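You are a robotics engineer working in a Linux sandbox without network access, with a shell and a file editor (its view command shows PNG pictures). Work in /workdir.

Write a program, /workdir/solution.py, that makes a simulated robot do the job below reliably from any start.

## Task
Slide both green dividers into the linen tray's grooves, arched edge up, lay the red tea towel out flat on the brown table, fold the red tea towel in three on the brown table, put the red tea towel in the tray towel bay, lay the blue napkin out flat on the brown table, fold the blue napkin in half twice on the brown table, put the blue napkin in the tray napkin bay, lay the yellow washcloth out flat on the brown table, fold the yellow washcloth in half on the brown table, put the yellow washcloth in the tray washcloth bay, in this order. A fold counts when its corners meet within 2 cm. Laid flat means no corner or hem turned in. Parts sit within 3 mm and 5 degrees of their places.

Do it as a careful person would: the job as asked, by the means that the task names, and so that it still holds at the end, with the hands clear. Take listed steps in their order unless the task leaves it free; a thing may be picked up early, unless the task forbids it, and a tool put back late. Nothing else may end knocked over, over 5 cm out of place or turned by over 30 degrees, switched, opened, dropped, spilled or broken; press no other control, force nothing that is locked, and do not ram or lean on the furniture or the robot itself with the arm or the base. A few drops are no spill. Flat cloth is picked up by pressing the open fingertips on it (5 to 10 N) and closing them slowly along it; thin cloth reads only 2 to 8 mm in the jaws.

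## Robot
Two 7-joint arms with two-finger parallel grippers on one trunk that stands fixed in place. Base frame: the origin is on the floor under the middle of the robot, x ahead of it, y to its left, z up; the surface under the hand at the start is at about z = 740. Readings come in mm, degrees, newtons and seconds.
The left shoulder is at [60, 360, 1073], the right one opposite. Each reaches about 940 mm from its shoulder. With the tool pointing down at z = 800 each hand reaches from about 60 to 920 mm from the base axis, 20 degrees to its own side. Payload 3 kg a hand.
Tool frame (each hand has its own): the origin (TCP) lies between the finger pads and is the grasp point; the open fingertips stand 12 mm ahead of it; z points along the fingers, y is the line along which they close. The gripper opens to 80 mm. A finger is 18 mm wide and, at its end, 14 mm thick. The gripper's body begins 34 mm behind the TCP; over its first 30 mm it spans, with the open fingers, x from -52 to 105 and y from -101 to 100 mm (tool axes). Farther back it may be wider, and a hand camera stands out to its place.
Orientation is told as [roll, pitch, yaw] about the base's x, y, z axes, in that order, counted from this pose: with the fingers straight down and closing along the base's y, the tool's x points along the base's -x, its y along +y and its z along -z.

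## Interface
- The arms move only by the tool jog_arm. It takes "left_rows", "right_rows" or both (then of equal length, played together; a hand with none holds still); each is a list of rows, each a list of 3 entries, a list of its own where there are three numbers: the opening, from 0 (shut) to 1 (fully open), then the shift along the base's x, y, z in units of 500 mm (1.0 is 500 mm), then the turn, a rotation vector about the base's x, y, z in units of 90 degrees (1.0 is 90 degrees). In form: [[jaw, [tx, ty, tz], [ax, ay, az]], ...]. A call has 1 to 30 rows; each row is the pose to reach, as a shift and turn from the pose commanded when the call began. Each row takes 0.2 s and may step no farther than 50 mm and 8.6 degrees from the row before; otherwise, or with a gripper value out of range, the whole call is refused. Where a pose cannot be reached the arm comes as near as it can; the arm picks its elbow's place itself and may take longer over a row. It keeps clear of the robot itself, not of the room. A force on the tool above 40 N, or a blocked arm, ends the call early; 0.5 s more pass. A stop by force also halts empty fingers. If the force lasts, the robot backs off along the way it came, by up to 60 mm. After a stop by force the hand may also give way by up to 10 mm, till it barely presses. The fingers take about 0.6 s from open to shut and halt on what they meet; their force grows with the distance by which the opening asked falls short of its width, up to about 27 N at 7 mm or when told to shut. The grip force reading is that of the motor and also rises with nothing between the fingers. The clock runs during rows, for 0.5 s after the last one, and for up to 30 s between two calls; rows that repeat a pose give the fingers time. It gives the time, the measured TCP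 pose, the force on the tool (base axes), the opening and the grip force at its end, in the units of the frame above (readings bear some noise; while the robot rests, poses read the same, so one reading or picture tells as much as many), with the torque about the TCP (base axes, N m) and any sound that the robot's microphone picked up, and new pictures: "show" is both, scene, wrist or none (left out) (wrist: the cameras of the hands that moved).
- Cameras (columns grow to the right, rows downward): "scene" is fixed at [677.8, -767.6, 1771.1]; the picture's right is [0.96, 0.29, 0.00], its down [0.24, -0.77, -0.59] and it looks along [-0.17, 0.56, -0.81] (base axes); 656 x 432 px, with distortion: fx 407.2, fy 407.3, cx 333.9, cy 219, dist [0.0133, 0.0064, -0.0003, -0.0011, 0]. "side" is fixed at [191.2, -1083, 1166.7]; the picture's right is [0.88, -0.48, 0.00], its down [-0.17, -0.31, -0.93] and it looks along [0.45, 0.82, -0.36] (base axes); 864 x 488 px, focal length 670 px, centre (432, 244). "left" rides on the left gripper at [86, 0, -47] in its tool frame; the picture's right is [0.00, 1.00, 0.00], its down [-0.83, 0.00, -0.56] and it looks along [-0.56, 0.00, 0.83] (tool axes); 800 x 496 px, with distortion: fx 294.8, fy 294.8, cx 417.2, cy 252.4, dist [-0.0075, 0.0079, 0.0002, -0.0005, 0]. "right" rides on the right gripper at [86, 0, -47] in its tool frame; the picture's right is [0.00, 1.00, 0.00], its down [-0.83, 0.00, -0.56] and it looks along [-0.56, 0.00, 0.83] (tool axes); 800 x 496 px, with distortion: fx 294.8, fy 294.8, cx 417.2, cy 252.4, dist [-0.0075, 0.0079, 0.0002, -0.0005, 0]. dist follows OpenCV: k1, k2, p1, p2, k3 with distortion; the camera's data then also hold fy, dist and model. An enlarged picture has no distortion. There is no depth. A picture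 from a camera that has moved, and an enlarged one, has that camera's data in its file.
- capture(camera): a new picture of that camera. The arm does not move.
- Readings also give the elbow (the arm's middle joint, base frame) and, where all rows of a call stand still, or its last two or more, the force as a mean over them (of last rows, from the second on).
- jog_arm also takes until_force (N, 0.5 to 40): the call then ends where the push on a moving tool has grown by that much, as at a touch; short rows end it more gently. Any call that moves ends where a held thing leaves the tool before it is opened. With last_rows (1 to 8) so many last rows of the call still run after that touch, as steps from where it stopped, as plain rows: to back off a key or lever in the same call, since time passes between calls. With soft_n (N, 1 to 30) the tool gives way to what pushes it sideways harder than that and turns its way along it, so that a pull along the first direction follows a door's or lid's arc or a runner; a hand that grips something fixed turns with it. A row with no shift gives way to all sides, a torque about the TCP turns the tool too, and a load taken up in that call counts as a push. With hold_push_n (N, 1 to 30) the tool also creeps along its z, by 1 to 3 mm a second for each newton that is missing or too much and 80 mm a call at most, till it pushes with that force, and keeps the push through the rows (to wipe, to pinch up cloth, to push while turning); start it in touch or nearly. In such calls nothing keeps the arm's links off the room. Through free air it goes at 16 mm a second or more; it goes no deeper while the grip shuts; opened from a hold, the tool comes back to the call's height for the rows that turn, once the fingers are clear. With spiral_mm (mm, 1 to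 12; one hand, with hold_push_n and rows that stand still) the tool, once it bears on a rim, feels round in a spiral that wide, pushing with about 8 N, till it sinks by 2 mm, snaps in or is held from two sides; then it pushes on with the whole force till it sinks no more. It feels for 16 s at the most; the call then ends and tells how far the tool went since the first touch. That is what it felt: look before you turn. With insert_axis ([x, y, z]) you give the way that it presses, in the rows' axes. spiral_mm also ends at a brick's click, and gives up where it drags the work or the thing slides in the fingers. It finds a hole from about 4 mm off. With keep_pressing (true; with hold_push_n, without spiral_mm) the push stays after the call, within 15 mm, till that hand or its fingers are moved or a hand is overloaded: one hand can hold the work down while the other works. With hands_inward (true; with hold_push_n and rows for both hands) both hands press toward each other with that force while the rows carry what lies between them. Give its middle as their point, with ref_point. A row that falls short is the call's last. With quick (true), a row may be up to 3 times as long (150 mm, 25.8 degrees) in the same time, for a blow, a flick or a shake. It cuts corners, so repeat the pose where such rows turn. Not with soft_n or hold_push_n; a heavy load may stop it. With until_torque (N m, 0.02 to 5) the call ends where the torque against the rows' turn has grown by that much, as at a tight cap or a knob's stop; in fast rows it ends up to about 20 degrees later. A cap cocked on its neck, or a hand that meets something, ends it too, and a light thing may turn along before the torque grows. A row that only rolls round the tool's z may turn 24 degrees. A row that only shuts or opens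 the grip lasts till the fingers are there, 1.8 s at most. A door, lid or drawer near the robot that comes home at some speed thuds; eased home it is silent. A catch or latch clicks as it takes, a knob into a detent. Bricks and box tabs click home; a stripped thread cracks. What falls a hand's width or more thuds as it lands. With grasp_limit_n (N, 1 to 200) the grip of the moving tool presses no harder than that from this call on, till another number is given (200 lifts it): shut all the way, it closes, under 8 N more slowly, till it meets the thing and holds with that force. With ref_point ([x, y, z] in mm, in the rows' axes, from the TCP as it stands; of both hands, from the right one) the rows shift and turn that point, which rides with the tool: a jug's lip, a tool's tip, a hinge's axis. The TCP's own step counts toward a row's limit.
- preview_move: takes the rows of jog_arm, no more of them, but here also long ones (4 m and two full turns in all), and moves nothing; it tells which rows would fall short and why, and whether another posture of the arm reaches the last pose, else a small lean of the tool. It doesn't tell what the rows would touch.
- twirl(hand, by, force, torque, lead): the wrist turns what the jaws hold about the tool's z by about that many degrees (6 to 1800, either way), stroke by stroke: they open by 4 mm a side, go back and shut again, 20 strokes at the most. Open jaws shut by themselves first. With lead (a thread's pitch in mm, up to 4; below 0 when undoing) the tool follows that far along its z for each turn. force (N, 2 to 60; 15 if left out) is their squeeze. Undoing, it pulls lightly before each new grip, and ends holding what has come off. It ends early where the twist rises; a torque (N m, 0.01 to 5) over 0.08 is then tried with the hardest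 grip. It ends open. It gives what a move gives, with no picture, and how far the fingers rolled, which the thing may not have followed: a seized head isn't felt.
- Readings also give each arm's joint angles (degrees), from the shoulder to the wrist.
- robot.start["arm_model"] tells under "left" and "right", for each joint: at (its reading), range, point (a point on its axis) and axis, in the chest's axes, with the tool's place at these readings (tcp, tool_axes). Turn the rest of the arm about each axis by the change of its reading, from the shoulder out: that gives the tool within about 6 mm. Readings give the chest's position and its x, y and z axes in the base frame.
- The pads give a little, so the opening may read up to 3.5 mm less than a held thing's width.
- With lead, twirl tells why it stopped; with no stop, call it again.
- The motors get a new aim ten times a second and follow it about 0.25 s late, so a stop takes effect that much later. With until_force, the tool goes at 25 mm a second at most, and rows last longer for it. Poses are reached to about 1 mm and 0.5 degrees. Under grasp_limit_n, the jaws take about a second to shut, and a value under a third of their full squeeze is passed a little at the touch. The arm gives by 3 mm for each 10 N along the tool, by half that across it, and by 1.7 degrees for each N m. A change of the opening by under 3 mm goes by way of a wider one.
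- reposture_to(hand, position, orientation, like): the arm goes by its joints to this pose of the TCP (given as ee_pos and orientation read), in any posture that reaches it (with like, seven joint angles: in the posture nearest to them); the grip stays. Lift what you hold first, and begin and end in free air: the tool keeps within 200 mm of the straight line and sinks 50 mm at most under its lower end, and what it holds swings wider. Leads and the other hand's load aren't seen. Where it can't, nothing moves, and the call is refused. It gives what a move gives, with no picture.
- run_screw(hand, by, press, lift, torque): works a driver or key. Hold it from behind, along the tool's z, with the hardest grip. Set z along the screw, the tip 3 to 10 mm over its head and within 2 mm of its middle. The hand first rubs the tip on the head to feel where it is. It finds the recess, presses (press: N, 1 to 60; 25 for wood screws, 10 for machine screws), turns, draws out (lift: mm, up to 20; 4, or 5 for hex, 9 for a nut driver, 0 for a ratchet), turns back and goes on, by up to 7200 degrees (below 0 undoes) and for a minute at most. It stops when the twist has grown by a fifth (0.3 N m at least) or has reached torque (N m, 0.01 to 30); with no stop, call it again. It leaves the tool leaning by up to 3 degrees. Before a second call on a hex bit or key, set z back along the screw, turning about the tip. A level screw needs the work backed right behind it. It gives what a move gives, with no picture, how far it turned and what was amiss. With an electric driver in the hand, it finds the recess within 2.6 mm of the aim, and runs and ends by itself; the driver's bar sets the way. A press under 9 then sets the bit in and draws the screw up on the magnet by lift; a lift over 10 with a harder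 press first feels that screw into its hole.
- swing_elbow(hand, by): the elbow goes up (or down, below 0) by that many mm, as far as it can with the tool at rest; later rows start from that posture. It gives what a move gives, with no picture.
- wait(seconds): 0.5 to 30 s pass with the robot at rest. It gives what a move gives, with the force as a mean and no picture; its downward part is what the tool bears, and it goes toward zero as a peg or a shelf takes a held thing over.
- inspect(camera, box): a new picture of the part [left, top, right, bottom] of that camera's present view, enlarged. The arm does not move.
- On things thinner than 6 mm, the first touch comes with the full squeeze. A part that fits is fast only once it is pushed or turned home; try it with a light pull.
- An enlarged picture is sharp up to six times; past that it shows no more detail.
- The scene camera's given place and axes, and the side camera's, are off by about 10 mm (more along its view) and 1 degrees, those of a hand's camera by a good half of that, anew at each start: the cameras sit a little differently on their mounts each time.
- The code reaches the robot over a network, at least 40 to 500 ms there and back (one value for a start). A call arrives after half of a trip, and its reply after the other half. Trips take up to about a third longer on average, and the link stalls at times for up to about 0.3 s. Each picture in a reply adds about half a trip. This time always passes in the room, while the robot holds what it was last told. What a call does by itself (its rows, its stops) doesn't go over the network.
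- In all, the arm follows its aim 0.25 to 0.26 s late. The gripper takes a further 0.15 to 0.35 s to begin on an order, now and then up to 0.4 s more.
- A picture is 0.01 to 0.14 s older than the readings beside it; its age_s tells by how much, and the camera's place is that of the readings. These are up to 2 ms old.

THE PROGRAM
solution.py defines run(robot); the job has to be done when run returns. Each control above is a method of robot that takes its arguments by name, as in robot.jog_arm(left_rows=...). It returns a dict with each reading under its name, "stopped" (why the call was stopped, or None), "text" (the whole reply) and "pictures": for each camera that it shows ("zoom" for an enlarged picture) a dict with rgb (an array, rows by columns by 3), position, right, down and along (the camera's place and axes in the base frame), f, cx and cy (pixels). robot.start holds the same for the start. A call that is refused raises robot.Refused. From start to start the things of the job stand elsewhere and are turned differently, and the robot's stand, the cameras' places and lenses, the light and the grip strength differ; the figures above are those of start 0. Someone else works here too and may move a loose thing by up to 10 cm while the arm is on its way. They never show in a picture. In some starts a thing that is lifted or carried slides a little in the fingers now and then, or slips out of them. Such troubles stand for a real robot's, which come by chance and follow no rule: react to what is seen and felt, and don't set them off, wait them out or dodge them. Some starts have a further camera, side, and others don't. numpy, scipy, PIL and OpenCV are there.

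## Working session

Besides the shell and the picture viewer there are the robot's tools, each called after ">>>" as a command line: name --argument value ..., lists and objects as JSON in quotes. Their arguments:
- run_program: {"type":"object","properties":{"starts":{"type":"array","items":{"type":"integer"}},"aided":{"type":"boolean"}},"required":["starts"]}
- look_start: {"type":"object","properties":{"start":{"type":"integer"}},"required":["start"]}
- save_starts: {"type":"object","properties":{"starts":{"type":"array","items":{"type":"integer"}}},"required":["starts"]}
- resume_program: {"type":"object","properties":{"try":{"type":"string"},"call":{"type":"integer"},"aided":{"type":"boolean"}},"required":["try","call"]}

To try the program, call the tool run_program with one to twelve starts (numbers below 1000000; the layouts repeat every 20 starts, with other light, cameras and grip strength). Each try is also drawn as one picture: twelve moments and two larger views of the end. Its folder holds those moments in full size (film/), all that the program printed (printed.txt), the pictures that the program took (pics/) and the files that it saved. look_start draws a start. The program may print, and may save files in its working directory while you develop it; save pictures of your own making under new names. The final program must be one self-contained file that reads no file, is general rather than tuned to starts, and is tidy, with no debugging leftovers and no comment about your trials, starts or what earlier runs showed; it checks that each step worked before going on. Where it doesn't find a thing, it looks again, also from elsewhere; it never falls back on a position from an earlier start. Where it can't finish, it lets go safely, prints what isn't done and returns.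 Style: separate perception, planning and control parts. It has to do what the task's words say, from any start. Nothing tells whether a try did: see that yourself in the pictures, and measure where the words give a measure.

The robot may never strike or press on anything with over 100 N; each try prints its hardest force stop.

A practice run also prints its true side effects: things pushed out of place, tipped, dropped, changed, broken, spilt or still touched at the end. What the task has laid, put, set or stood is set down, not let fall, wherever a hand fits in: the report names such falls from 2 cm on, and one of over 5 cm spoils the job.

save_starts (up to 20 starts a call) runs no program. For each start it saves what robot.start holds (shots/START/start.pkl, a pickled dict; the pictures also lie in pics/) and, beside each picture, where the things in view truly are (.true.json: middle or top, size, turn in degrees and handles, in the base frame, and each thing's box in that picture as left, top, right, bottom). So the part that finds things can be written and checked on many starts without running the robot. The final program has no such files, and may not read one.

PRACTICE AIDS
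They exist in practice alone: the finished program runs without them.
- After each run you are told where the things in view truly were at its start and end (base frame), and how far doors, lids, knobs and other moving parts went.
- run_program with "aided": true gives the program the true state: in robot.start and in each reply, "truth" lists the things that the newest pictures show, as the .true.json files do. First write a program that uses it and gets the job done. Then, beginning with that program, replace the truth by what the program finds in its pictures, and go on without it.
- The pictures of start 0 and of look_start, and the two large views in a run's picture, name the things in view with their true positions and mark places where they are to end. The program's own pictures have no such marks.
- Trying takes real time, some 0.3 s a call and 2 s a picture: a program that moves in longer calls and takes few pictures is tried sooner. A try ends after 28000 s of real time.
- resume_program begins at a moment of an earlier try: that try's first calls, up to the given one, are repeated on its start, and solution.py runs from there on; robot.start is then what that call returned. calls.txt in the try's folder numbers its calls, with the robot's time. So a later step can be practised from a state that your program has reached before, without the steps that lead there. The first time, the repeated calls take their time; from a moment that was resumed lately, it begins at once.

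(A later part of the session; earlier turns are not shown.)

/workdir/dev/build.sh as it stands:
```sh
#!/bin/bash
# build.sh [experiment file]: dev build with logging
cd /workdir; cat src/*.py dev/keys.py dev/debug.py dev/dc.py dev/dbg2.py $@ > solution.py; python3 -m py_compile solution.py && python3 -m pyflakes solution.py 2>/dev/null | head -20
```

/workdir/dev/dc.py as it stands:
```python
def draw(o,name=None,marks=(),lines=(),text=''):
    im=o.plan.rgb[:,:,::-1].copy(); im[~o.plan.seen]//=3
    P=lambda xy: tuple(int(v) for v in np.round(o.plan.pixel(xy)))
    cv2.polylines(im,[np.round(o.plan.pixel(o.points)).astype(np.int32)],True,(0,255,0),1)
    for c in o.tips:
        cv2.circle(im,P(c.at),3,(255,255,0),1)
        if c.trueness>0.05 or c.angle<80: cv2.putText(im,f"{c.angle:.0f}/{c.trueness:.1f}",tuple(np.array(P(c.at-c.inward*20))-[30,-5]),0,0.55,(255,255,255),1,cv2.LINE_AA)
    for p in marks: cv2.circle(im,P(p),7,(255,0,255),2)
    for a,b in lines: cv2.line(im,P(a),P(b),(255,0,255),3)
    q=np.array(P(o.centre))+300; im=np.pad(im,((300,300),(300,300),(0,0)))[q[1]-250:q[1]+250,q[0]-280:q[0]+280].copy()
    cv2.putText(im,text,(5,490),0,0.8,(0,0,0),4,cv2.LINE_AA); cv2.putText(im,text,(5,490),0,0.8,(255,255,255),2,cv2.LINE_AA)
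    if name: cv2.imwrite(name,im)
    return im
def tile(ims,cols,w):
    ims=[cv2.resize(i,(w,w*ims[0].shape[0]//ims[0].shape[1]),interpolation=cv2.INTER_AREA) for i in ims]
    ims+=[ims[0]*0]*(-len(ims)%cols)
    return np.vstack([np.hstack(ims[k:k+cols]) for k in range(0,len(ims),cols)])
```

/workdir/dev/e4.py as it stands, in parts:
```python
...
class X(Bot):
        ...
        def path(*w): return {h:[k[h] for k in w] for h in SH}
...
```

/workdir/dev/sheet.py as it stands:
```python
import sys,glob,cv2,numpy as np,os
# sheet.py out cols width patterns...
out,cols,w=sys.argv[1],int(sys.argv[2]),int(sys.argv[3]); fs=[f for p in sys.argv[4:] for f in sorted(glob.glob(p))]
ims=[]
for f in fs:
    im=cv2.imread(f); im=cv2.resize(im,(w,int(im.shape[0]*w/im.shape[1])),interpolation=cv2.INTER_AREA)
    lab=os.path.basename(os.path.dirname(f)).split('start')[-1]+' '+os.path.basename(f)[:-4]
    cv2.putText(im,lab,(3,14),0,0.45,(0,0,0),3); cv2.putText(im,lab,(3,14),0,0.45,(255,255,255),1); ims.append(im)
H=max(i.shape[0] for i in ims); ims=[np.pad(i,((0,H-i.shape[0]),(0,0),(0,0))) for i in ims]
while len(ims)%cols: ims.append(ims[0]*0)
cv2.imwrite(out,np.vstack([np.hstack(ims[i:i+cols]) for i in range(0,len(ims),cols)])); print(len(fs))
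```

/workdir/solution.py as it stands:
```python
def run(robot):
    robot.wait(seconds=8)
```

```bash
cd /workdir; ls -ld --time-style=full-iso runs/023* runs/024*; ls -l --time-style=full-iso runs/023*/ runs/024*/
```

```text
drwxr-xr-x 4 agent agent 4096 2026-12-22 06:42:40.141840922 +0000 runs/023_start0
drwxr-xr-x 4 agent agent 4096 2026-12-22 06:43:58.801841497 +0000 runs/024_start1
runs/023_start0/:
total 1152
-rw-r--r-- 1 agent agent      13 1970-01-01 00:00:00.000000000 +0000 calls.txt
drwxr-xr-x 2 agent agent    4096 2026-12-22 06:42:40.133840922 +0000 film
-rw-r--r-- 1 agent agent 1163021 1970-01-01 00:00:00.000000000 +0000 film.png
drwxr-xr-x 2 agent agent    4096 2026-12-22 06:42:10.423383194 +0000 pics
-rw-r--r-- 1 agent agent       0 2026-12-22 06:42:10.370281150 +0000 printed.txt
-rw-r--r-- 1 agent agent      42 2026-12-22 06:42:09.846966585 +0000 solution.py

runs/024_start1/:
total 1204
-rw-r--r-- 1 agent agent      13 1970-01-01 00:00:00.000000000 +0000 calls.txt
drwxr-xr-x 2 agent agent    4096 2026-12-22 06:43:58.789841497 +0000 film
-rw-r--r-- 1 agent agent 1215732 1970-01-01 00:00:00.000000000 +0000 film.png
drwxr-xr-x 2 agent agent    4096 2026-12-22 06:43:30.267195784 +0000 pics
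-rw-r--r-- 1 agent agent       0 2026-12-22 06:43:30.229841288 +0000 printed.txt
-rw-r--r-- 1 agent agent      42 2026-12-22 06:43:29.652545604 +0000 solution.py
```

```bash
cd /workdir; dev/build.sh dev/x10.py
```

```text
(no output)
```

>>> run_program --starts '[0,1,2,3,4,5,6,7,8,9,10,11]' --aided true

```text
start 0: the program ran to its end; ended at 1109 s after 401 calls; force stops 0; side effects: none; picture: runs/025_start0/film.png
truly, at the start (base frame, mm): tray divider middle [779.0, -143.0, 771.0], turned 1.0 degrees; tray divider middle [827.0, -142.0, 771.0], turned 1.0 degrees; red tea towel middle [449.0, 341.0, 761.0]; brown table top [655.0, -60.0, 740.0], turned 90.0 degrees; tray towel bay top [434.0, -480.0, 748.0], turned 90.0 degrees; blue napkin middle [675.0, 374.0, 756.0]; tray napkin bay top [625.0, -480.0, 748.0], turned 90.0 degrees; yellow washcloth middle [716.0, 123.0, 758.0]; tray washcloth bay top [817.0, -480.0, 748.0], turned 90.0 degrees; slotted rest middle [803.0, -142.0, 750.0], turned -89.0 degrees; linen tray middle [625.0, -480.0, 762.0], turned 0.0 degrees
truly, at the end (base frame, mm): tray divider middle [724.0, -480.0, 774.0], turned 0.0 degrees; tray divider middle [528.0, -479.0, 774.0], turned 0.0 degrees; red tea towel middle [462.0, 494.0, 759.0]; brown table top [655.0, -60.0, 740.0], turned 90.0 degrees; tray towel bay top [434.0, -480.0, 748.0], turned 90.0 degrees; blue napkin middle [532.0, 119.0, 744.0]; tray napkin bay top [625.0, -480.0, 748.0], turned 90.0 degrees; yellow washcloth middle [727.0, 475.0, 761.0]; tray washcloth bay top [817.0, -480.0, 748.0], turned 90.0 degrees; slotted rest middle [804.0, -142.0, 750.0], turned -89.0 degrees
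                          ~~~~~~~~~^^^^^^^^^^^^^^^^^^^
  File "solution.py", line 2024, in _w
    r=g(*a,**k); after(r,*a,**k); return r
  File "solution.py", line 1880, in flatten
    raise Unfinished(f"the {cloth.name} would not lie flat")
<run_path>.Unfinished: the blue napkin would not lie flat

start 1: the program ran to its end; ended at 1098 s after 398 calls; force stops 0; side effects: none; picture: runs/025_start1/film.png
truly, at the start (base frame, mm): tray divider middle [652.0, -155.0, 771.0], turned 9.0 degrees; tray divider middle [699.0, -147.0, 771.0], turned 9.0 degrees; red tea towel middle [449.0, 341.0, 761.0]; brown table top [655.0, -60.0, 740.0], turned 90.0 degrees; tray towel bay top [434.0, -480.0, 748.0], turned 90.0 degrees; blue napkin middle [675.0, 374.0, 756.0]; tray napkin bay top [625.0, -480.0, 748.0], turned 90.0 degrees; yellow washcloth middle [716.0, 123.0, 758.0]; tray washcloth bay top [817.0, -480.0, 748.0], turned 90.0 degrees; slotted rest middle [675.0, -151.0, 750.0], turned -81.0 degrees; linen tray middle [625.0, -480.0, 762.0], turned 0.0 degrees
truly, at the end (base frame, mm): tray divider middle [724.0, -480.0, 774.0], turned 0.0 degrees; tray divider middle [528.0, -480.0, 774.0], turned 0.0 degrees; red tea towel middle [462.0, 493.0, 758.0]; brown table top [655.0, -60.0, 740.0], turned 90.0 degrees; tray towel bay top [434.0, -480.0, 748.0], turned 90.0 degrees; blue napkin middle [602.0, 121.0, 745.0]; tray napkin bay top [625.0, -480.0, 748.0], turned 90.0 degrees; yellow washcloth middle [721.0, 493.0, 759.0]; tray washcloth bay top [817.0, -480.0, 748.0], turned 90.0 degrees; slotted rest middle [676.0, -151.0, 750.0], turned -81.0 degrees
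                          ~~~~~~~~~^^^^^^^^^^^^^^^^^^^
  File "solution.py", line 2024, in _w
    r=g(*a,**k); after(r,*a,**k); return r
  File "solution.py", line 1880, in flatten
    raise Unfinished(f"the {cloth.name} would not lie flat")
<run_path>.Unfinished: the blue napkin would not lie flat

start 2: the program ran to its end; ended at 1123 s after 410 calls; force stops 0; side effects: none; picture: runs/025_start2/film.png
truly, at the start (base frame, mm): tray divider middle [682.0, -152.0, 771.0], turned 24.0 degrees; tray divider middle [726.0, -133.0, 771.0], turned 24.0 degrees; red tea towel middle [449.0, 341.0, 761.0]; brown table top [655.0, -60.0, 740.0], turned 90.0 degrees; tray towel bay top [434.0, -480.0, 748.0], turned 90.0 degrees; blue napkin middle [675.0, 374.0, 756.0]; tray napkin bay top [625.0, -480.0, 748.0], turned 90.0 degrees; yellow washcloth middle [716.0, 123.0, 758.0]; tray washcloth bay top [817.0, -480.0, 748.0], turned 90.0 degrees; slotted rest middle [704.0, -142.0, 750.0], turned -66.0 degrees; linen tray middle [625.0, -480.0, 762.0], turned 0.0 degrees
truly, at the end (base frame, mm): tray divider middle [724.0, -480.0, 774.0], turned 0.0 degrees; tray divider middle [527.0, -479.0, 774.0], turned 0.0 degrees; red tea towel middle [433.0, -484.0, 752.0]; brown table top [655.0, -60.0, 740.0], turned 90.0 degrees; tray towel bay top [434.0, -480.0, 748.0], turned 90.0 degrees; blue napkin middle [483.0, 139.0, 742.0]; tray napkin bay top [625.0, -480.0, 748.0], turned 90.0 degrees; yellow washcloth middle [450.0, 493.0, 763.0]; tray washcloth bay top [817.0, -480.0, 748.0], turned 90.0 degrees; slotted rest middle [703.0, -143.0, 750.0], turned -66.0 degrees
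                          ~~~~~~~~~^^^^^^^^^^^^^^^^^^^
  File "solution.py", line 2024, in _w
    r=g(*a,**k); after(r,*a,**k); return r
  File "solution.py", line 1880, in flatten
    raise Unfinished(f"the {cloth.name} would not lie flat")
<run_path>.Unfinished: the blue napkin would not lie flat

start 3: the program ran to its end; ended at 1127 s after 398 calls; force stops 0; side effects: none; picture: runs/025_start3/film.png
truly, at the start (base frame, mm): tray divider middle [644.0, -118.0, 771.0], turned 0.0 degrees; tray divider middle [692.0, -118.0, 771.0], turned 0.0 degrees; red tea towel middle [449.0, 340.0, 761.0]; brown table top [655.0, -60.0, 740.0], turned 90.0 degrees; tray towel bay top [434.0, -480.0, 748.0], turned 90.0 degrees; blue napkin middle [675.0, 374.0, 756.0]; tray napkin bay top [625.0, -480.0, 748.0], turned 90.0 degrees; yellow washcloth middle [716.0, 122.0, 758.0]; tray washcloth bay top [817.0, -480.0, 748.0], turned 90.0 degrees; slotted rest middle [668.0, -118.0, 750.0], turned -90.0 degrees; linen tray middle [625.0, -480.0, 762.0], turned 0.0 degrees
truly, at the end (base frame, mm): tray divider middle [724.0, -481.0, 774.0], turned 0.0 degrees; tray divider middle [528.0, -481.0, 774.0], turned 0.0 degrees; red tea towel middle [466.0, 457.0, 754.0]; brown table top [655.0, -60.0, 740.0], turned 90.0 degrees; tray towel bay top [434.0, -480.0, 748.0], turned 90.0 degrees; blue napkin middle [493.0, 164.0, 742.0]; tray napkin bay top [625.0, -480.0, 748.0], turned 90.0 degrees; yellow washcloth middle [720.0, 500.0, 761.0]; tray washcloth bay top [817.0, -480.0, 748.0], turned 90.0 degrees; slotted rest middle [669.0, -118.0, 750.0], turned -90.0 degrees
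                          ~~~~~~~~~^^^^^^^^^^^^^^^^^^^
  File "solution.py", line 2024, in _w
    r=g(*a,**k); after(r,*a,**k); return r
  File "solution.py", line 1880, in flatten
    raise Unfinished(f"the {cloth.name} would not lie flat")
<run_path>.Unfinished: the blue napkin would not lie flat

start 4: the program ran to its end; ended at 1092 s after 363 calls; force stops 1, the hardest at 40 N; side effects: none; picture: runs/025_start4/film.png
truly, at the start (base frame, mm): tray divider middle [728.0, -74.0, 771.0], turned -1.0 degrees; tray divider middle [776.0, -75.0, 771.0], turned -1.0 degrees; red tea towel middle [399.0, 390.0, 761.0]; brown table top [605.0, -10.0, 740.0], turned 90.0 degrees; tray towel bay top [384.0, -430.0, 748.0], turned 90.0 degrees; blue napkin middle [625.0, 424.0, 756.0]; tray napkin bay top [575.0, -430.0, 748.0], turned 90.0 degrees; yellow washcloth middle [666.0, 172.0, 758.0]; tray washcloth bay top [767.0, -430.0, 748.0], turned 90.0 degrees; linen tray middle [575.0, -430.0, 762.0], turned 0.0 degrees; slotted rest middle [752.0, -75.0, 750.0], turned -91.0 degrees
truly, at the end (base frame, mm): tray divider middle [673.0, -431.0, 774.0], turned 0.0 degrees; tray divider middle [477.0, -431.0, 774.0], turned 0.0 degrees; red tea towel middle [409.0, 537.0, 761.0]; brown table top [605.0, -10.0, 740.0], turned 90.0 degrees; tray towel bay top [384.0, -430.0, 748.0], turned 90.0 degrees; blue napkin middle [395.0, 213.0, 752.0]; tray napkin bay top [575.0, -430.0, 748.0], turned 90.0 degrees; yellow washcloth middle [667.0, 539.0, 760.0]; tray washcloth bay top [767.0, -430.0, 748.0], turned 90.0 degrees; linen tray middle [575.0, -430.0, 762.0], turned 0.0 degrees
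                          ~~~~~~~~~^^^^^^^^^^^^^^^^^^^
  File "solution.py", line 2024, in _w
    r=g(*a,**k); after(r,*a,**k); return r
  File "solution.py", line 1880, in flatten
    raise Unfinished(f"the {cloth.name} would not lie flat")
<run_path>.Unfinished: the blue napkin would not lie flat

start 5: the program ran to its end; ended at 1129 s after 446 calls; force stops 0; side effects: none; picture: runs/025_start5/film.png
truly, at the start (base frame, mm): tray divider middle [786.0, -131.0, 771.0], turned 2.0 degrees; tray divider middle [834.0, -129.0, 771.0], turned 2.0 degrees; red tea towel middle [449.0, 340.0, 761.0]; brown table top [655.0, -60.0, 740.0], turned 90.0 degrees; tray towel bay top [434.0, -480.0, 748.0], turned 90.0 degrees; blue napkin middle [675.0, 374.0, 756.0]; tray napkin bay top [625.0, -480.0, 748.0], turned 90.0 degrees; yellow washcloth middle [716.0, 122.0, 758.0]; tray washcloth bay top [817.0, -480.0, 748.0], turned 90.0 degrees; linen tray middle [625.0, -480.0, 762.0], turned 0.0 degrees; slotted rest middle [810.0, -130.0, 750.0], turned -88.0 degrees
truly, at the end (base frame, mm): tray divider middle [711.0, -479.0, 774.0], turned 1.0 degrees; tray divider middle [515.0, -481.0, 774.0], turned 1.0 degrees; red tea towel middle [436.0, -477.0, 752.0]; brown table top [655.0, -60.0, 740.0], turned 90.0 degrees; tray towel bay top [421.0, -483.0, 748.0], turned 91.0 degrees; blue napkin middle [604.0, -479.0, 754.0]; tray napkin bay top [612.0, -480.0, 748.0], turned 91.0 degrees; yellow washcloth middle [721.0, 496.0, 760.0]; tray washcloth bay top [803.0, -477.0, 748.0], turned 91.0 degrees; linen tray middle [612.0, -480.0, 762.0], turned 1.0 degrees

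start 6: the program ran to its end; ended at 1113 s after 421 calls; force stops 0; side effects: none; picture: runs/025_start6/film.png
truly, at the start (base frame, mm): tray divider middle [775.0, -142.0, 771.0], turned 16.0 degrees; tray divider middle [821.0, -129.0, 771.0], turned 16.0 degrees; red tea towel middle [449.0, 341.0, 761.0]; brown table top [655.0, -60.0, 740.0], turned 90.0 degrees; tray towel bay top [434.0, -480.0, 748.0], turned 90.0 degrees; blue napkin middle [675.0, 374.0, 756.0]; tray napkin bay top [625.0, -480.0, 748.0], turned 90.0 degrees; yellow washcloth middle [716.0, 123.0, 758.0]; tray washcloth bay top [817.0, -480.0, 748.0], turned 90.0 degrees; slotted rest middle [798.0, -136.0, 750.0], turned -74.0 degrees; linen tray middle [625.0, -480.0, 762.0], turned 0.0 degrees
truly, at the end (base frame, mm): tray divider middle [724.0, -480.0, 774.0], turned 0.0 degrees; tray divider middle [528.0, -479.0, 774.0], turned 0.0 degrees; red tea towel middle [473.0, 485.0, 757.0]; brown table top [655.0, -60.0, 740.0], turned 90.0 degrees; tray towel bay top [434.0, -480.0, 748.0], turned 90.0 degrees; blue napkin middle [485.0, 168.0, 741.0]; tray napkin bay top [625.0, -480.0, 748.0], turned 90.0 degrees; yellow washcloth middle [712.0, 495.0, 760.0]; tray washcloth bay top [817.0, -480.0, 748.0], turned 90.0 degrees; slotted rest middle [798.0, -136.0, 750.0], turned -74.0 degrees
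                          ~~~~~~~~~^^^^^^^^^^^^^^^^^^^
  File "solution.py", line 2024, in _w
    r=g(*a,**k); after(r,*a,**k); return r
  File "solution.py", line 1880, in flatten
    raise Unfinished(f"the {cloth.name} would not lie flat")
<run_path>.Unfinished: the blue napkin would not lie flat

start 7: the program ran to its end; ended at 950 s after 379 calls; force stops 0; side effects: none; picture: runs/025_start7/film.png
truly, at the start (base frame, mm): tray divider middle [790.0, -138.0, 771.0], turned 7.0 degrees; tray divider middle [838.0, -132.0, 771.0], turned 7.0 degrees; red tea towel middle [449.0, 341.0, 761.0]; brown table top [655.0, -60.0, 740.0], turned 90.0 degrees; tray towel bay top [434.0, -480.0, 748.0], turned 90.0 degrees; blue napkin middle [675.0, 374.0, 756.0]; tray napkin bay top [625.0, -480.0, 748.0], turned 90.0 degrees; yellow washcloth middle [716.0, 123.0, 758.0]; tray washcloth bay top [817.0, -480.0, 748.0], turned 90.0 degrees; linen tray middle [625.0, -480.0, 762.0], turned 0.0 degrees; slotted rest middle [814.0, -135.0, 750.0], turned -83.0 degrees
truly, at the end (base frame, mm): tray divider middle [724.0, -480.0, 774.0], turned 0.0 degrees; tray divider middle [528.0, -479.0, 774.0], turned 0.0 degrees; red tea towel middle [440.0, -483.0, 752.0]; brown table top [655.0, -60.0, 740.0], turned 90.0 degrees; tray towel bay top [434.0, -480.0, 748.0], turned 90.0 degrees; blue napkin middle [620.0, -493.0, 753.0]; tray napkin bay top [625.0, -480.0, 748.0], turned 90.0 degrees; yellow washcloth middle [719.0, 501.0, 760.0]; tray washcloth bay top [817.0, -480.0, 748.0], turned 90.0 degrees; linen tray middle [625.0, -480.0, 762.0], turned 0.0 degrees

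start 8: the program ran to its end; ended at 874 s after 359 calls; force stops 3, the hardest at 40 N; side effects: none; picture: runs/025_start8/film.png
truly, at the start (base frame, mm): tray divider middle [615.0, -160.0, 771.0], turned 20.0 degrees; tray divider middle [661.0, -144.0, 771.0], turned 20.0 degrees; red tea towel middle [449.0, 340.0, 761.0]; brown table top [655.0, -60.0, 740.0], turned 90.0 degrees; tray towel bay top [434.0, -480.0, 748.0], turned 90.0 degrees; blue napkin middle [675.0, 374.0, 756.0]; tray napkin bay top [625.0, -480.0, 748.0], turned 90.0 degrees; yellow washcloth middle [716.0, 122.0, 758.0]; tray washcloth bay top [817.0, -480.0, 748.0], turned 90.0 degrees; slotted rest middle [638.0, -152.0, 750.0], turned -70.0 degrees; linen tray middle [625.0, -480.0, 762.0], turned 0.0 degrees
truly, at the end (base frame, mm): tray divider middle [724.0, -481.0, 774.0], turned 0.0 degrees; tray divider middle [528.0, -481.0, 774.0], turned 0.0 degrees; red tea towel middle [440.0, -483.0, 752.0]; brown table top [655.0, -60.0, 740.0], turned 90.0 degrees; tray towel bay top [434.0, -480.0, 748.0], turned 90.0 degrees; blue napkin middle [632.0, -467.0, 753.0]; tray napkin bay top [625.0, -480.0, 748.0], turned 90.0 degrees; yellow washcloth middle [453.0, 495.0, 760.0]; tray washcloth bay top [817.0, -480.0, 748.0], turned 90.0 degrees; linen tray middle [625.0, -480.0, 762.0], turned 0.0 degrees; burner head middle [610.0, -950.0, 750.0], turned 130.0 degrees; burner head middle [700.0, -950.0, 750.0], turned -20.0 degrees

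start 9: the program ran to its end; ended at 1120 s after 388 calls; force stops 0; side effects: none; picture: runs/025_start9/film.png
truly, at the start (base frame, mm): tray divider middle [700.0, -126.0, 771.0], turned -20.0 degrees; tray divider middle [745.0, -143.0, 771.0], turned -20.0 degrees; red tea towel middle [449.0, 341.0, 761.0]; brown table top [655.0, -60.0, 740.0], turned 90.0 degrees; tray towel bay top [434.0, -480.0, 748.0], turned 90.0 degrees; blue napkin middle [675.0, 374.0, 756.0]; tray napkin bay top [625.0, -480.0, 748.0], turned 90.0 degrees; yellow washcloth middle [716.0, 123.0, 758.0]; tray washcloth bay top [817.0, -480.0, 748.0], turned 90.0 degrees; slotted rest middle [722.0, -135.0, 750.0], turned -110.0 degrees
truly, at the end (base frame, mm): tray divider middle [723.0, -480.0, 774.0], turned 0.0 degrees; tray divider middle [527.0, -480.0, 774.0], turned 0.0 degrees; red tea towel middle [466.0, 494.0, 758.0]; brown table top [655.0, -60.0, 740.0], turned 90.0 degrees; tray towel bay top [434.0, -480.0, 748.0], turned 90.0 degrees; blue napkin middle [577.0, 154.0, 745.0]; tray napkin bay top [625.0, -480.0, 748.0], turned 90.0 degrees; yellow washcloth middle [725.0, 480.0, 761.0]; tray washcloth bay top [817.0, -480.0, 748.0], turned 90.0 degrees; slotted rest middle [721.0, -134.0, 750.0], turned -110.0 degrees
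                          ~~~~~~~~~^^^^^^^^^^^^^^^^^^^
  File "solution.py", line 2024, in _w
    r=g(*a,**k); after(r,*a,**k); return r
  File "solution.py", line 1880, in flatten
    raise Unfinished(f"the {cloth.name} would not lie flat")
<run_path>.Unfinished: the blue napkin would not lie flat

start 10: the program ran to its end; ended at 1092 s after 396 calls; force stops 0; side effects: none; picture: runs/025_start10/film.png
truly, at the start (base frame, mm): tray divider middle [765.0, -152.0, 771.0], turned -9.0 degrees; tray divider middle [812.0, -159.0, 771.0], turned -9.0 degrees; red tea towel middle [449.0, 340.0, 761.0]; brown table top [655.0, -60.0, 740.0], turned 90.0 degrees; tray towel bay top [434.0, -480.0, 748.0], turned 90.0 degrees; blue napkin middle [675.0, 374.0, 756.0]; tray napkin bay top [625.0, -480.0, 748.0], turned 90.0 degrees; yellow washcloth middle [716.0, 122.0, 758.0]; tray washcloth bay top [817.0, -480.0, 748.0], turned 90.0 degrees; linen tray middle [625.0, -480.0, 762.0], turned 0.0 degrees; slotted rest middle [789.0, -156.0, 750.0], turned -99.0 degrees
truly, at the end (base frame, mm): tray divider middle [724.0, -481.0, 774.0], turned 0.0 degrees; tray divider middle [527.0, -480.0, 774.0], turned 0.0 degrees; red tea towel middle [455.0, -475.0, 757.0]; brown table top [655.0, -60.0, 740.0], turned 90.0 degrees; tray towel bay top [434.0, -480.0, 748.0], turned 90.0 degrees; blue napkin middle [495.0, 135.0, 742.0]; tray napkin bay top [625.0, -480.0, 748.0], turned 90.0 degrees; yellow washcloth middle [451.0, 482.0, 763.0]; tray washcloth bay top [817.0, -480.0, 748.0], turned 90.0 degrees; slotted rest middle [788.0, -156.0, 750.0], turned -99.0 degrees
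                          ~~~~~~~~~^^^^^^^^^^^^^^^^^^^
  File "solution.py", line 2024, in _w
    r=g(*a,**k); after(r,*a,**k); return r
  File "solution.py", line 1880, in flatten
    raise Unfinished(f"the {cloth.name} would not lie flat")
<run_path>.Unfinished: the blue napkin would not lie flat

start 11: the program ran to its end; ended at 863 s after 347 calls; force stops 0; side effects: none; picture: runs/025_start11/film.png
truly, at the start (base frame, mm): tray divider middle [762.0, -142.0, 771.0], turned 16.0 degrees; tray divider middle [808.0, -129.0, 771.0], turned 16.0 degrees; red tea towel middle [449.0, 341.0, 761.0]; brown table top [655.0, -60.0, 740.0], turned 90.0 degrees; tray towel bay top [434.0, -480.0, 748.0], turned 90.0 degrees; blue napkin middle [675.0, 374.0, 756.0]; tray napkin bay top [625.0, -480.0, 748.0], turned 90.0 degrees; yellow washcloth middle [716.0, 123.0, 758.0]; tray washcloth bay top [817.0, -480.0, 748.0], turned 90.0 degrees; slotted rest middle [785.0, -136.0, 750.0], turned -74.0 degrees; linen tray middle [625.0, -480.0, 762.0], turned 0.0 degrees
truly, at the end (base frame, mm): tray divider middle [724.0, -479.0, 774.0], turned 0.0 degrees; tray divider middle [528.0, -479.0, 774.0], turned 0.0 degrees; red tea towel middle [456.0, 116.0, 757.0]; brown table top [655.0, -60.0, 740.0], turned 90.0 degrees; tray towel bay top [434.0, -480.0, 748.0], turned 90.0 degrees; blue napkin middle [457.0, 241.0, 752.0]; tray napkin bay top [625.0, -480.0, 748.0], turned 90.0 degrees; yellow washcloth middle [723.0, 497.0, 762.0]; tray washcloth bay top [817.0, -480.0, 748.0], turned 90.0 degrees; slotted rest middle [785.0, -135.0, 750.0], turned -73.0 degrees
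ion.py", line 1871, in flatten
    outline = self.hands.look(cloth)
  File "solution.py", line 2024, in _w
    r=g(*a,**k); after(r,*a,**k); return r
  File "solution.py", line 1609, in look
    raise Unfinished(f"the {cloth.name} was not found")
<run_path>.Unfinished: the blue napkin was not found
```

```bash
cd /workdir; python3 dev/ev.py 025 0 1 2 3 4 5 6 7 8 9 10 11
```

```text
0: {VAR S} r21 sh b39 T y42 sh b37 SX[0.0,3.3] b36 S b59 S b103 S b104 {FLAT 295 293 295 294 c5 b5 B302x297 t=401} F[2.4,2.0] b54 {FOLD 2 Y 151 298 148 301 c6 b7 B305x152 t=448} {slide 1.75} FX[2.1,2.1] b53 FX[2.3,2.0] b50 {FOLD 4 N 147 296 150 272 c16 b15 B293x156 t=511} b50 T b28 TX[0.0] b27 TX[0.0] b27 T b44 T b31 T b36 S b59 S b102 S b103 {FLAT 295 293 295 287 c4 b4 B298x299 t=838} F[2.4,2.4] b54 {FOLD 2 Y 148 299 149 298 c3 b3 B303x151 t=884} {slide 1.75} FX[1.5,2.1] b52 FX[1.9,1.9] b52 {FOLD 4 N 148 300 149 285 c7 b7 B299x155 t=946} b52 T b32 T b32 ref S b46 S <shed: the blue napkin would not lie flat> t=1109.4
1: {VAR A} r21 sh b39 T y41 sh b35 SX[0.1,2.9] b35 S b68 S b100 S b103 {FLAT 294 288 294 293 c4 b3 B294x299 t=397} F[2.6,2.1] b53 {FOLD 2 Y 147 297 149 295 c5 b4 B301x150 t=442} {slide 1.75} FX[2.2,8.2] b52 FX[3.3,2.2] b51 {FOLD 4 N 146 295 149 280 c11 b10 B299x154 t=503} b51 T b23 T b58 S b72 S b101 S b100 {FLAT 289 286 293 287 c5 b5 B295x296 t=702} F[1.9,2.1] b52 {FOLD 2 Y 145 300 147 294 c10 b12 B302x150 t=744} {slide 1.75} FX[2.8,2.2] b51 {FOLD 4 N 148 299 147 281 c14 b12 B299x152 t=773} b51 T b25 T b21 T b24 T b27 T b40 T b36 S b54 T b58 S <shed: the blue napkin would not lie flat> t=1098.5
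2: {VAR S} b38 sh r20 T y40 sh r45 S r59 S r96 ref S r97 S r99 S r98 S r99 {FLAT 255 408 255 409 c9 b10 B413x261 t=515} F[2.7,2.5] r34 {FOLD 3 Y 259 131 256 150 c9 b9 B146x263 t=565} G[5.6,4.3] {BAY 253 129 267 137 c11 b13 B144x272 } {STOW S t=635} {VAR Q} b18 T b42 S b55 S b86 S b87 S b83 S b100 {FLAT 291 284 291 288 c4 b5 B293x294 t=891} F[2.3,2.1] b52 {FOLD 2 Y 146 290 147 297 c4 b4 B301x149 t=937} {slide 1.75} FX[2.0,1.9] b51 {FOLD 4 N 148 293 146 282 c10 b9 B294x153 t=968} b51 T b26 T b38 S b68 S <shed: the blue napkin would not lie flat> t=1123.4
3: {VAR S} r20 sh b39 T y41 sh b35 S b80 S b103 {FLAT 292 294 296 290 c5 b6 B296x298 t=329} F[2.3,2.1] b53 {FOLD 2 Y 148 296 146 297 c5 b6 B303x151 t=377} {slide 1.1} FX[2.4,1.8] b53 FX[2.3,2.2] b52 {FOLD 4 N 148 298 148 284 c7 b8 B298x156 t=437} b52 T b27 T b37 S b55 T b49 S b58 S b104 {FLAT 292 295 296 295 c7 b6 B298x298 t=692} F[2.1,2.2] b53 {FOLD 2 Y 148 296 150 297 c3 b4 B303x151 t=745} {slide 1.1} FX[2.4,1.8] b53 FX[2.2,1.9] b52 {FOLD 4 N 149 294 149 283 c7 b5 B296x155 t=804} b52 T b27 TX[0.6] b27 T b24 T b44 ![340] S b54 S b100 S b99 S <shed: the blue napkin would not lie flat> t=1126.5
4: {VAR P} r20 sh b39 TX[0.6] b39 T y42 sh b58 S b53 S b103 S b103 S b100 S b98 {FLAT 300 279 281 282 c10 b14 B295x298 t=516} F[1.7,2.1] b51 {FOLD 2 Y 150 291 145 286 c10 b7 B297x150 t=567} {slide 2.3} FX[1.7,1.9] b50 {FOLD 4 N 151 292 142 272 c13 b13 B296x156 t=601} b50 T b31 ![224]force TX[0.0] b31 ref ref T b74 S b66 S b101 S b100 S b103 S b102 S b102 {FLAT 296 287 294 286 c6 b7 B294x299 t=1006} F[2.6,2.4] b52 {FOLD 2 Y 149 299 146 296 c21 b23 B303x150 t=1059} {slide 2.3} b52 {FOLD 4 N 149 300 146 296 c22 b22 B304x151 t=1062} b52 T <shed: the blue napkin would not lie flat> t=1091.9
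5: {VAR S} r20 sh b39 T y41 sh b43 S b91 S b99 S b102 {FLAT 293 288 290 294 c5 b7 B297x295 t=398} F[2.0,2.2] b53 {FOLD 2 Y 149 294 149 299 c4 b4 B303x150 t=446} {slide 1.75} FX[2.3,7.8] b52 FX[2.5,2.0] b52 F[2.3,3.7] b29 {FOLD 4 Y 162 152 153 153 c17 b18 B157x165 t=549} G[6.1] {BAY 173 140 142 156 c17 b15 B155x168 } {STOW S t=606} {VAR A} r18 T r35 SX[0.0,6.1] r34 T r37 T r48 S r48 S r55 ref ref T r43 S r61 S r97 S r100 {FLAT 256 410 256 409 c8 b7 B421x259 t=1006} F[2.7,2.5] r35 {FOLD 3 Y 265 140 268 135 c9 b10 B141x271 t=1054} G[4.4,6.4] {BAY 264 142 273 134 c19 b20 B143x280 } {STOW A t=1128} t=1128
6: {VAR A} r20 sh b40 T y42 sh b48 S b64 S b102 {FLAT 288 287 297 291 c5 b6 B298x300 t=316} F[1.9,1.8] b53 {FOLD 2 Y 147 299 148 300 c3 b3 B304x150 t=360} {slide 1.75} FX[2.3,2.3] b53 FX[3.1,1.6] b52 F[2.4,2.4] b29 {FOLD 4 N 173 159 152 148 c13 b13 B157x169 t=464} b29 T b46 S b54 S b104 {FLAT 293 294 291 297 c3 b4 B302x295 t=600} F[1.6,1.9] b53 {FOLD 2 Y 146 303 149 295 c10 b10 B305x151 t=647} {slide 1.75} FX[2.0,2.1] b52 {FOLD 4 N 150 302 148 281 c13 b11 B300x154 t=677} b52 T b24 T b49 S b62 S b103 {FLAT 287 295 297 297 c6 b7 B302x300 t=832} F[2.0,2.0] b53 {FOLD 2 Y 144 302 149 300 c5 b4 B305x150 t=875} {slide 1.75} FX[1.5,1.9] b52 {FOLD 4 N 146 301 149 281 c10 b10 B300x156 t=905} b52 T b32 T b31 TX[0.0] b31 T b36 S b67 S <shed: the blue napkin would not lie flat> t=1113.4
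7: {VAR Q} r21 sh b39 T y41 sh b40 S b90 S b104 {FLAT 295 294 295 292 c5 b6 B298x300 t=317} F[1.9,2.2] b53 {FOLD 2 Y 151 295 147 299 c4 b5 B305x151 t=363} {slide 1.1} FX[2.4,1.8] b53 FX[2.1,2.1] b52 F[2.8,1.9] b28 {FOLD 4 Y 152 152 150 149 c6 b7 B155x153 t=468} G[10.2] {BAY 157 162 141 140 c19 b19 B161x154 } {STOW Q t=524} {VAR T} r24 TX[0.0] r24 T r34 ref ![237] S r74 ref ref ref ref T r41 S r62 S r100 S r100 {FLAT 256 409 259 410 c7 b8 B413x262 t=833} F[2.6,2.6] r34 {FOLD 3 Y 259 139 260 135 c1 b3 B139x267 t=883} G[7.8,7.3] {BAY 251 121 258 123 c2 b6 B125x266 } {STOW T t=949} t=949
8: {VAR S} b38 sh r20 T y40 sh r42 S r60 S r98 SXNone r98 S r100 {FLAT 256 412 255 408 c4 b6 B415x258 t=387} F[2.3,2.7] r34 {FOLD 3 Y 256 139 260 136 c3 b3 B141x265 t=433} G[7.3,10.8] {BAY 248 135 260 144 c5 b7 B144x266 } {STOW S t=494} {VAR S} b22 T b52 T b36 S b61 S b100 S b99 {FLAT 296 281 285 284 c7 b10 B297x296 t=695} F[1.9,1.8] b52 {FOLD 2 Y 143 300 147 296 c5 b5 B302x148 t=740} {slide 1.75} F[4.6,3.4] b27 {FOLD 4 Y 146 150 149 149 c2 b2 B152x151 t=782} GX[2.5] b27 {again 161 152 142 144 c14 b13 B154x157} ![325]force ![326]force ![327]force G[2.7] {BAY 150 150 149 156 c13 b13 B163x152 } {STOW S t=874} t=874
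9: {VAR P} r20 sh b39 T y41 sh b51 S b100 S b101 S b102 S b100 S b103 {FLAT 295 294 294 293 c7 b6 B298x298 t=479} F[1.8,1.8] b53 {FOLD 2 Y 150 296 146 298 c9 b7 B304x151 t=528} {slide 2.3} FX[2.1,1.8] b52 FX[2.7,2.2] b51 {FOLD 4 N 150 293 146 279 c13 b12 B292x158 t=592} b51 T b26 T b47 ref S b44 T b42 S b49 S b98 S b101 {FLAT 290 289 291 293 c7 b8 B300x294 t=885} F[2.0,2.1] b53 {FOLD 2 Y 146 295 150 299 c8 b8 B304x151 t=932} {slide 2.3} FX[2.2,1.8] b51 FX[2.2,2.1] b50 {FOLD 4 N 144 292 149 278 c12 b12 B295x156 t=999} b50 T b27 T b43 S <shed: the blue napkin would not lie flat> t=1120.2
10: {VAR A} b39 sh r20 T y41 sh r45 S r67 S r100 S r98 S r100 {FLAT 257 409 258 413 c10 b11 B416x261 t=412} F[2.6,3.2] r35 {FOLD 3 Y 260 138 258 141 c4 b6 B143x267 t=465} G[3.5,11.4] {BAY 255 131 258 133 c14 b15 B140x267 } {STOW A t=536} {VAR A} b18 T b42 S b76 S b104 {FLAT 294 294 293 296 c5 b4 B299x296 t=674} F[2.4,2.2] b53 {FOLD 2 Y 147 296 150 299 c6 b6 B303x151 t=719} {slide 1.75} FX[2.5,4.1] b51 {FOLD 4 N 145 295 148 287 c7 b7 B296x153 t=750} b51 T b28 T b24 T b40 T b51 S b54 S b59 T b47 S b64 S <shed: the blue napkin would not lie flat> t=1091.7
11: {VAR Q} r20 sh b39 T y41 sh b40 ref S b60 S b99 {FLAT 289 282 284 291 c3 b6 B297x295 t=313} F[2.1,2.1] b52 {FOLD 2 Y 147 295 145 298 c4 b4 B302x149 t=353} {slide 1.75} FX[2.4,2.0] b52 FX[2.2,2.1] b52 {FOLD 4 N 148 297 146 284 c9 b7 B297x154 t=413} b52 T b27 T b39 ref S b51 S b51 T b40 ![242] S b75 S b102 {FLAT 294 293 290 291 c4 b4 B296x296 t=683} F[2.3,2.1] b52 {FOLD 2 Y 147 292 149 297 c3 b4 B302x150 t=730} {slide 1.75} FX[2.4,2.4] b51 {FOLD 4 N 147 293 148 284 c9 b9 B293x153 t=760} b51 T b26 T <nfinished: the blue napkin was not found> t=863.0
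```

```bash
cd /workdir; ls runs/025_start0 | grep -v '^p' | tr '\n' ' '; ls runs/025_start8 | grep -v '^p' | tr '\n' ' '; python3 dev/sheet.py v/a.png 4 480 $(for s in 0 3 8 6 11 7; do ls runs/025_start$s/f*shut_l.jpg | head -1; ls runs/025_start$s/f*shut_r.jpg | head -1; done | grep -v xx) 
```

```text
calls.txt f175_shut_l.jpg f175_shut_r.jpg f187_shut_l.jpg f187_shut_r.jpg f321_shut_l.jpg f321_shut_r.jpg f333_shut_l.jpg f333_shut_r.jpg film film.png log.txt o070r.jpg o080b.jpg o091y.jpg o101b.jpg o113b.jpg o128b.jpg o143b.jpg o157b.jpg o171b.jpg o183b.jpg o195b.jpg o197b.jpg o208b.jpg o217b.jpg o226b.jpg o237b.jpg o248b.jpg o259b.jpg o274b.jpg o289b.jpg o303b.jpg o317b.jpg o329b.jpg o341b.jpg o343b.jpg o354b.jpg o365b.jpg o381b.jpg solution.py b196r.jpg b337b.jpg bay196r.pkl bay337b.pkl c175_rF_l.jpg c175_rF_l.pkl c178_rF_r.jpg c178_rF_r.pkl c199_rS0_r.jpg c199_rS0_r.pkl c202_rS1_r.jpg c202_rS1_r.pkl c303_bF_r.jpg c303_bF_r.pkl c340_bS0_r.jpg c340_bS0_r.pkl c343_bS1_r.jpg c343_bS1_r.pkl calls.txt f186_shut_l.jpg f186_shut_r.jpg f187_layhang_l.jpg f187_layhang_r.jpg f189_laydown_l.jpg f189_laydown_r.jpg f290_shut_l.jpg f290_shut_r.jpg f292_drahang_l.jpg f292_drahang_r.jpg f293_dralaid_l.jpg f293_dralaid_r.jpg f310_shut_r.jpg f328_shut_r.jpg f329_layhang_r.jpg f331_laydown_r.jpg film film.png log.txt o069b.jpg o079r.jpg o090y.jpg o100r.jpg o115r.jpg o130r.jpg o143r.jpg o157r.jpg o172r.jpg o206b.jpg o217b.jpg o228b.jpg o243b.jpg o258b.jpg o272b.jpg o286b.jpg o300b.jpg o321b.jpg solution.py 12
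```

View /workdir/v/a.png

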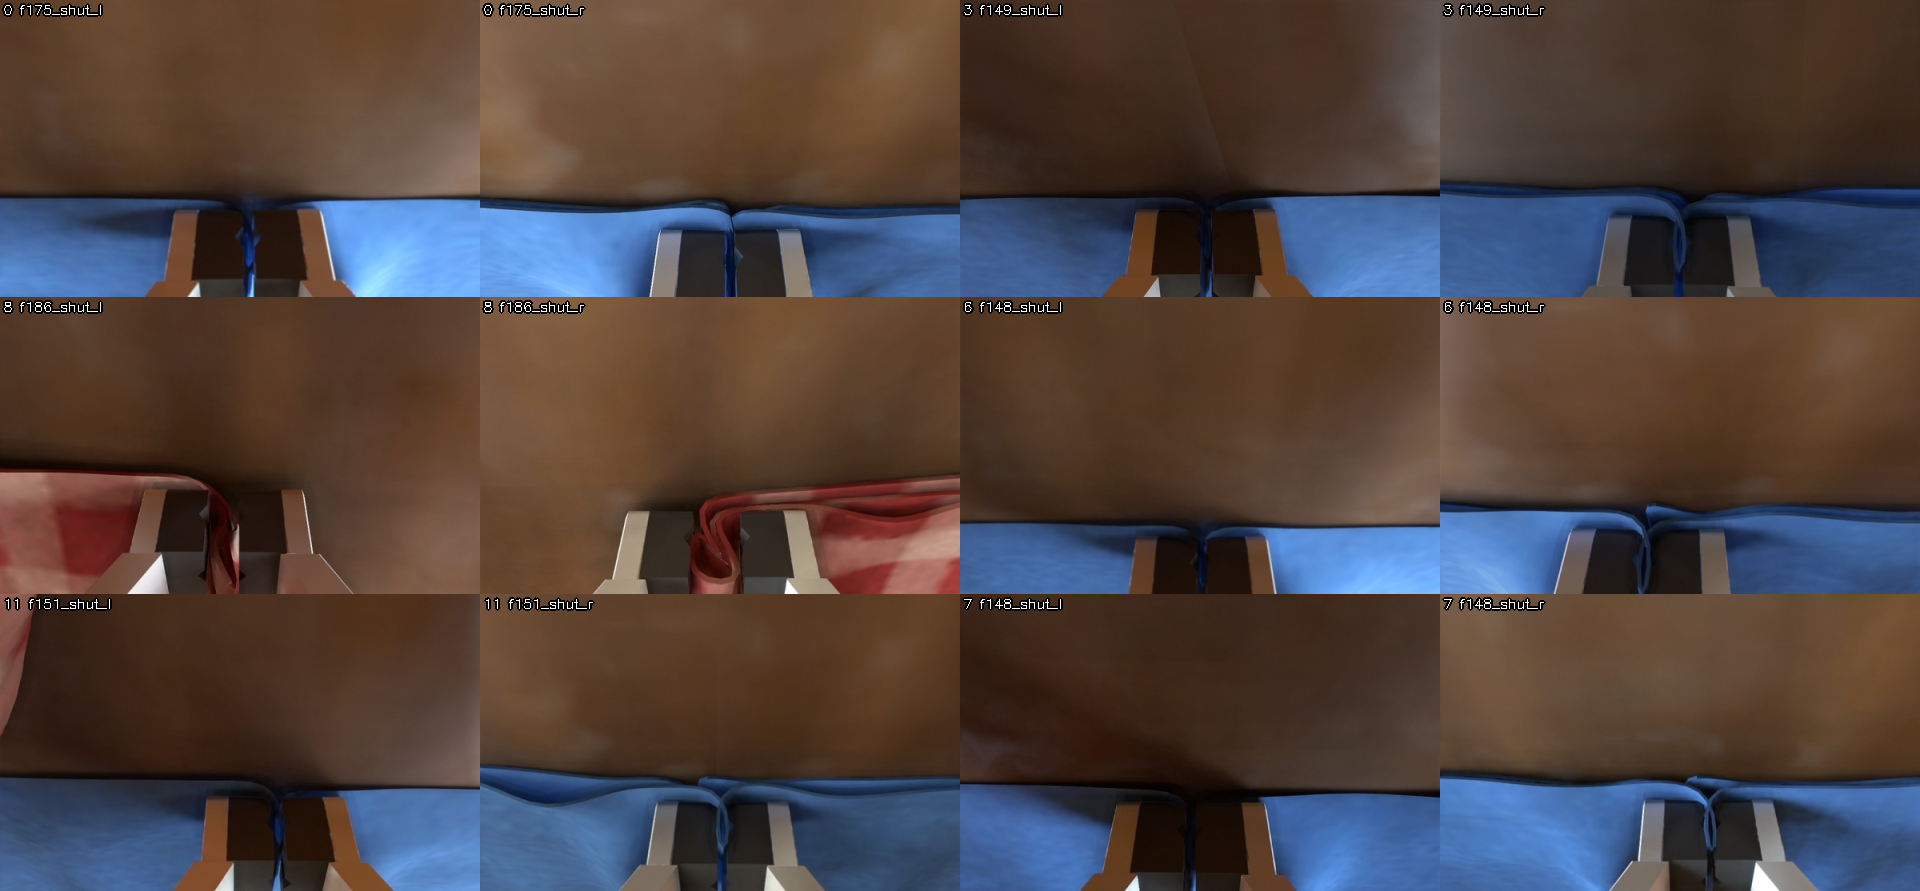

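```bash
cd /workdir; cat > /tmp/k3.py <<'E'
import re,glob,cv2,numpy as np,sys,os
h=sys.argv[1]; ims=[]
for s in range(12):
    d=f'/workdir/runs/025_start{s}/'; L=open(d+'log.txt').read().split('\n'); ev=[]; n=0
    for l in L:
        m=re.match(r'\[(\d+)\]',l)
        if m: n=int(m[1])
        if 'PINCH make_fold' in l: ev.append((n,l.strip()[16:]))
    for f in sorted(glob.glob(d+f'f*shut_{h}.jpg')):
        k=int(os.path.basename(f)[1:4]); e=[t for n,t in ev if k<=n<=k+4]
        if not e: continue
        im=cv2.imread(f)[210:372,150:450]; im=cv2.resize(im,None,fx=1.3,fy=1.3,interpolation=cv2.INTER_CUBIC)
        im=(255*(im/255.)**0.7).astype(np.uint8)
        cv2.putText(im,f'{s}:{k} {e[0]}',(3,14),0,.5,(0,255,0),1); ims.append(im)
print(len(ims)); ims+=[ims[0]*0]*(-len(ims)%5)
cv2.imwrite('/workdir/v/a.png',np.vstack([np.hstack(ims[k:k+5]) for k in range(0,len(ims),5)]))
E
python3 /tmp/k3.py r
```

```text
33
```

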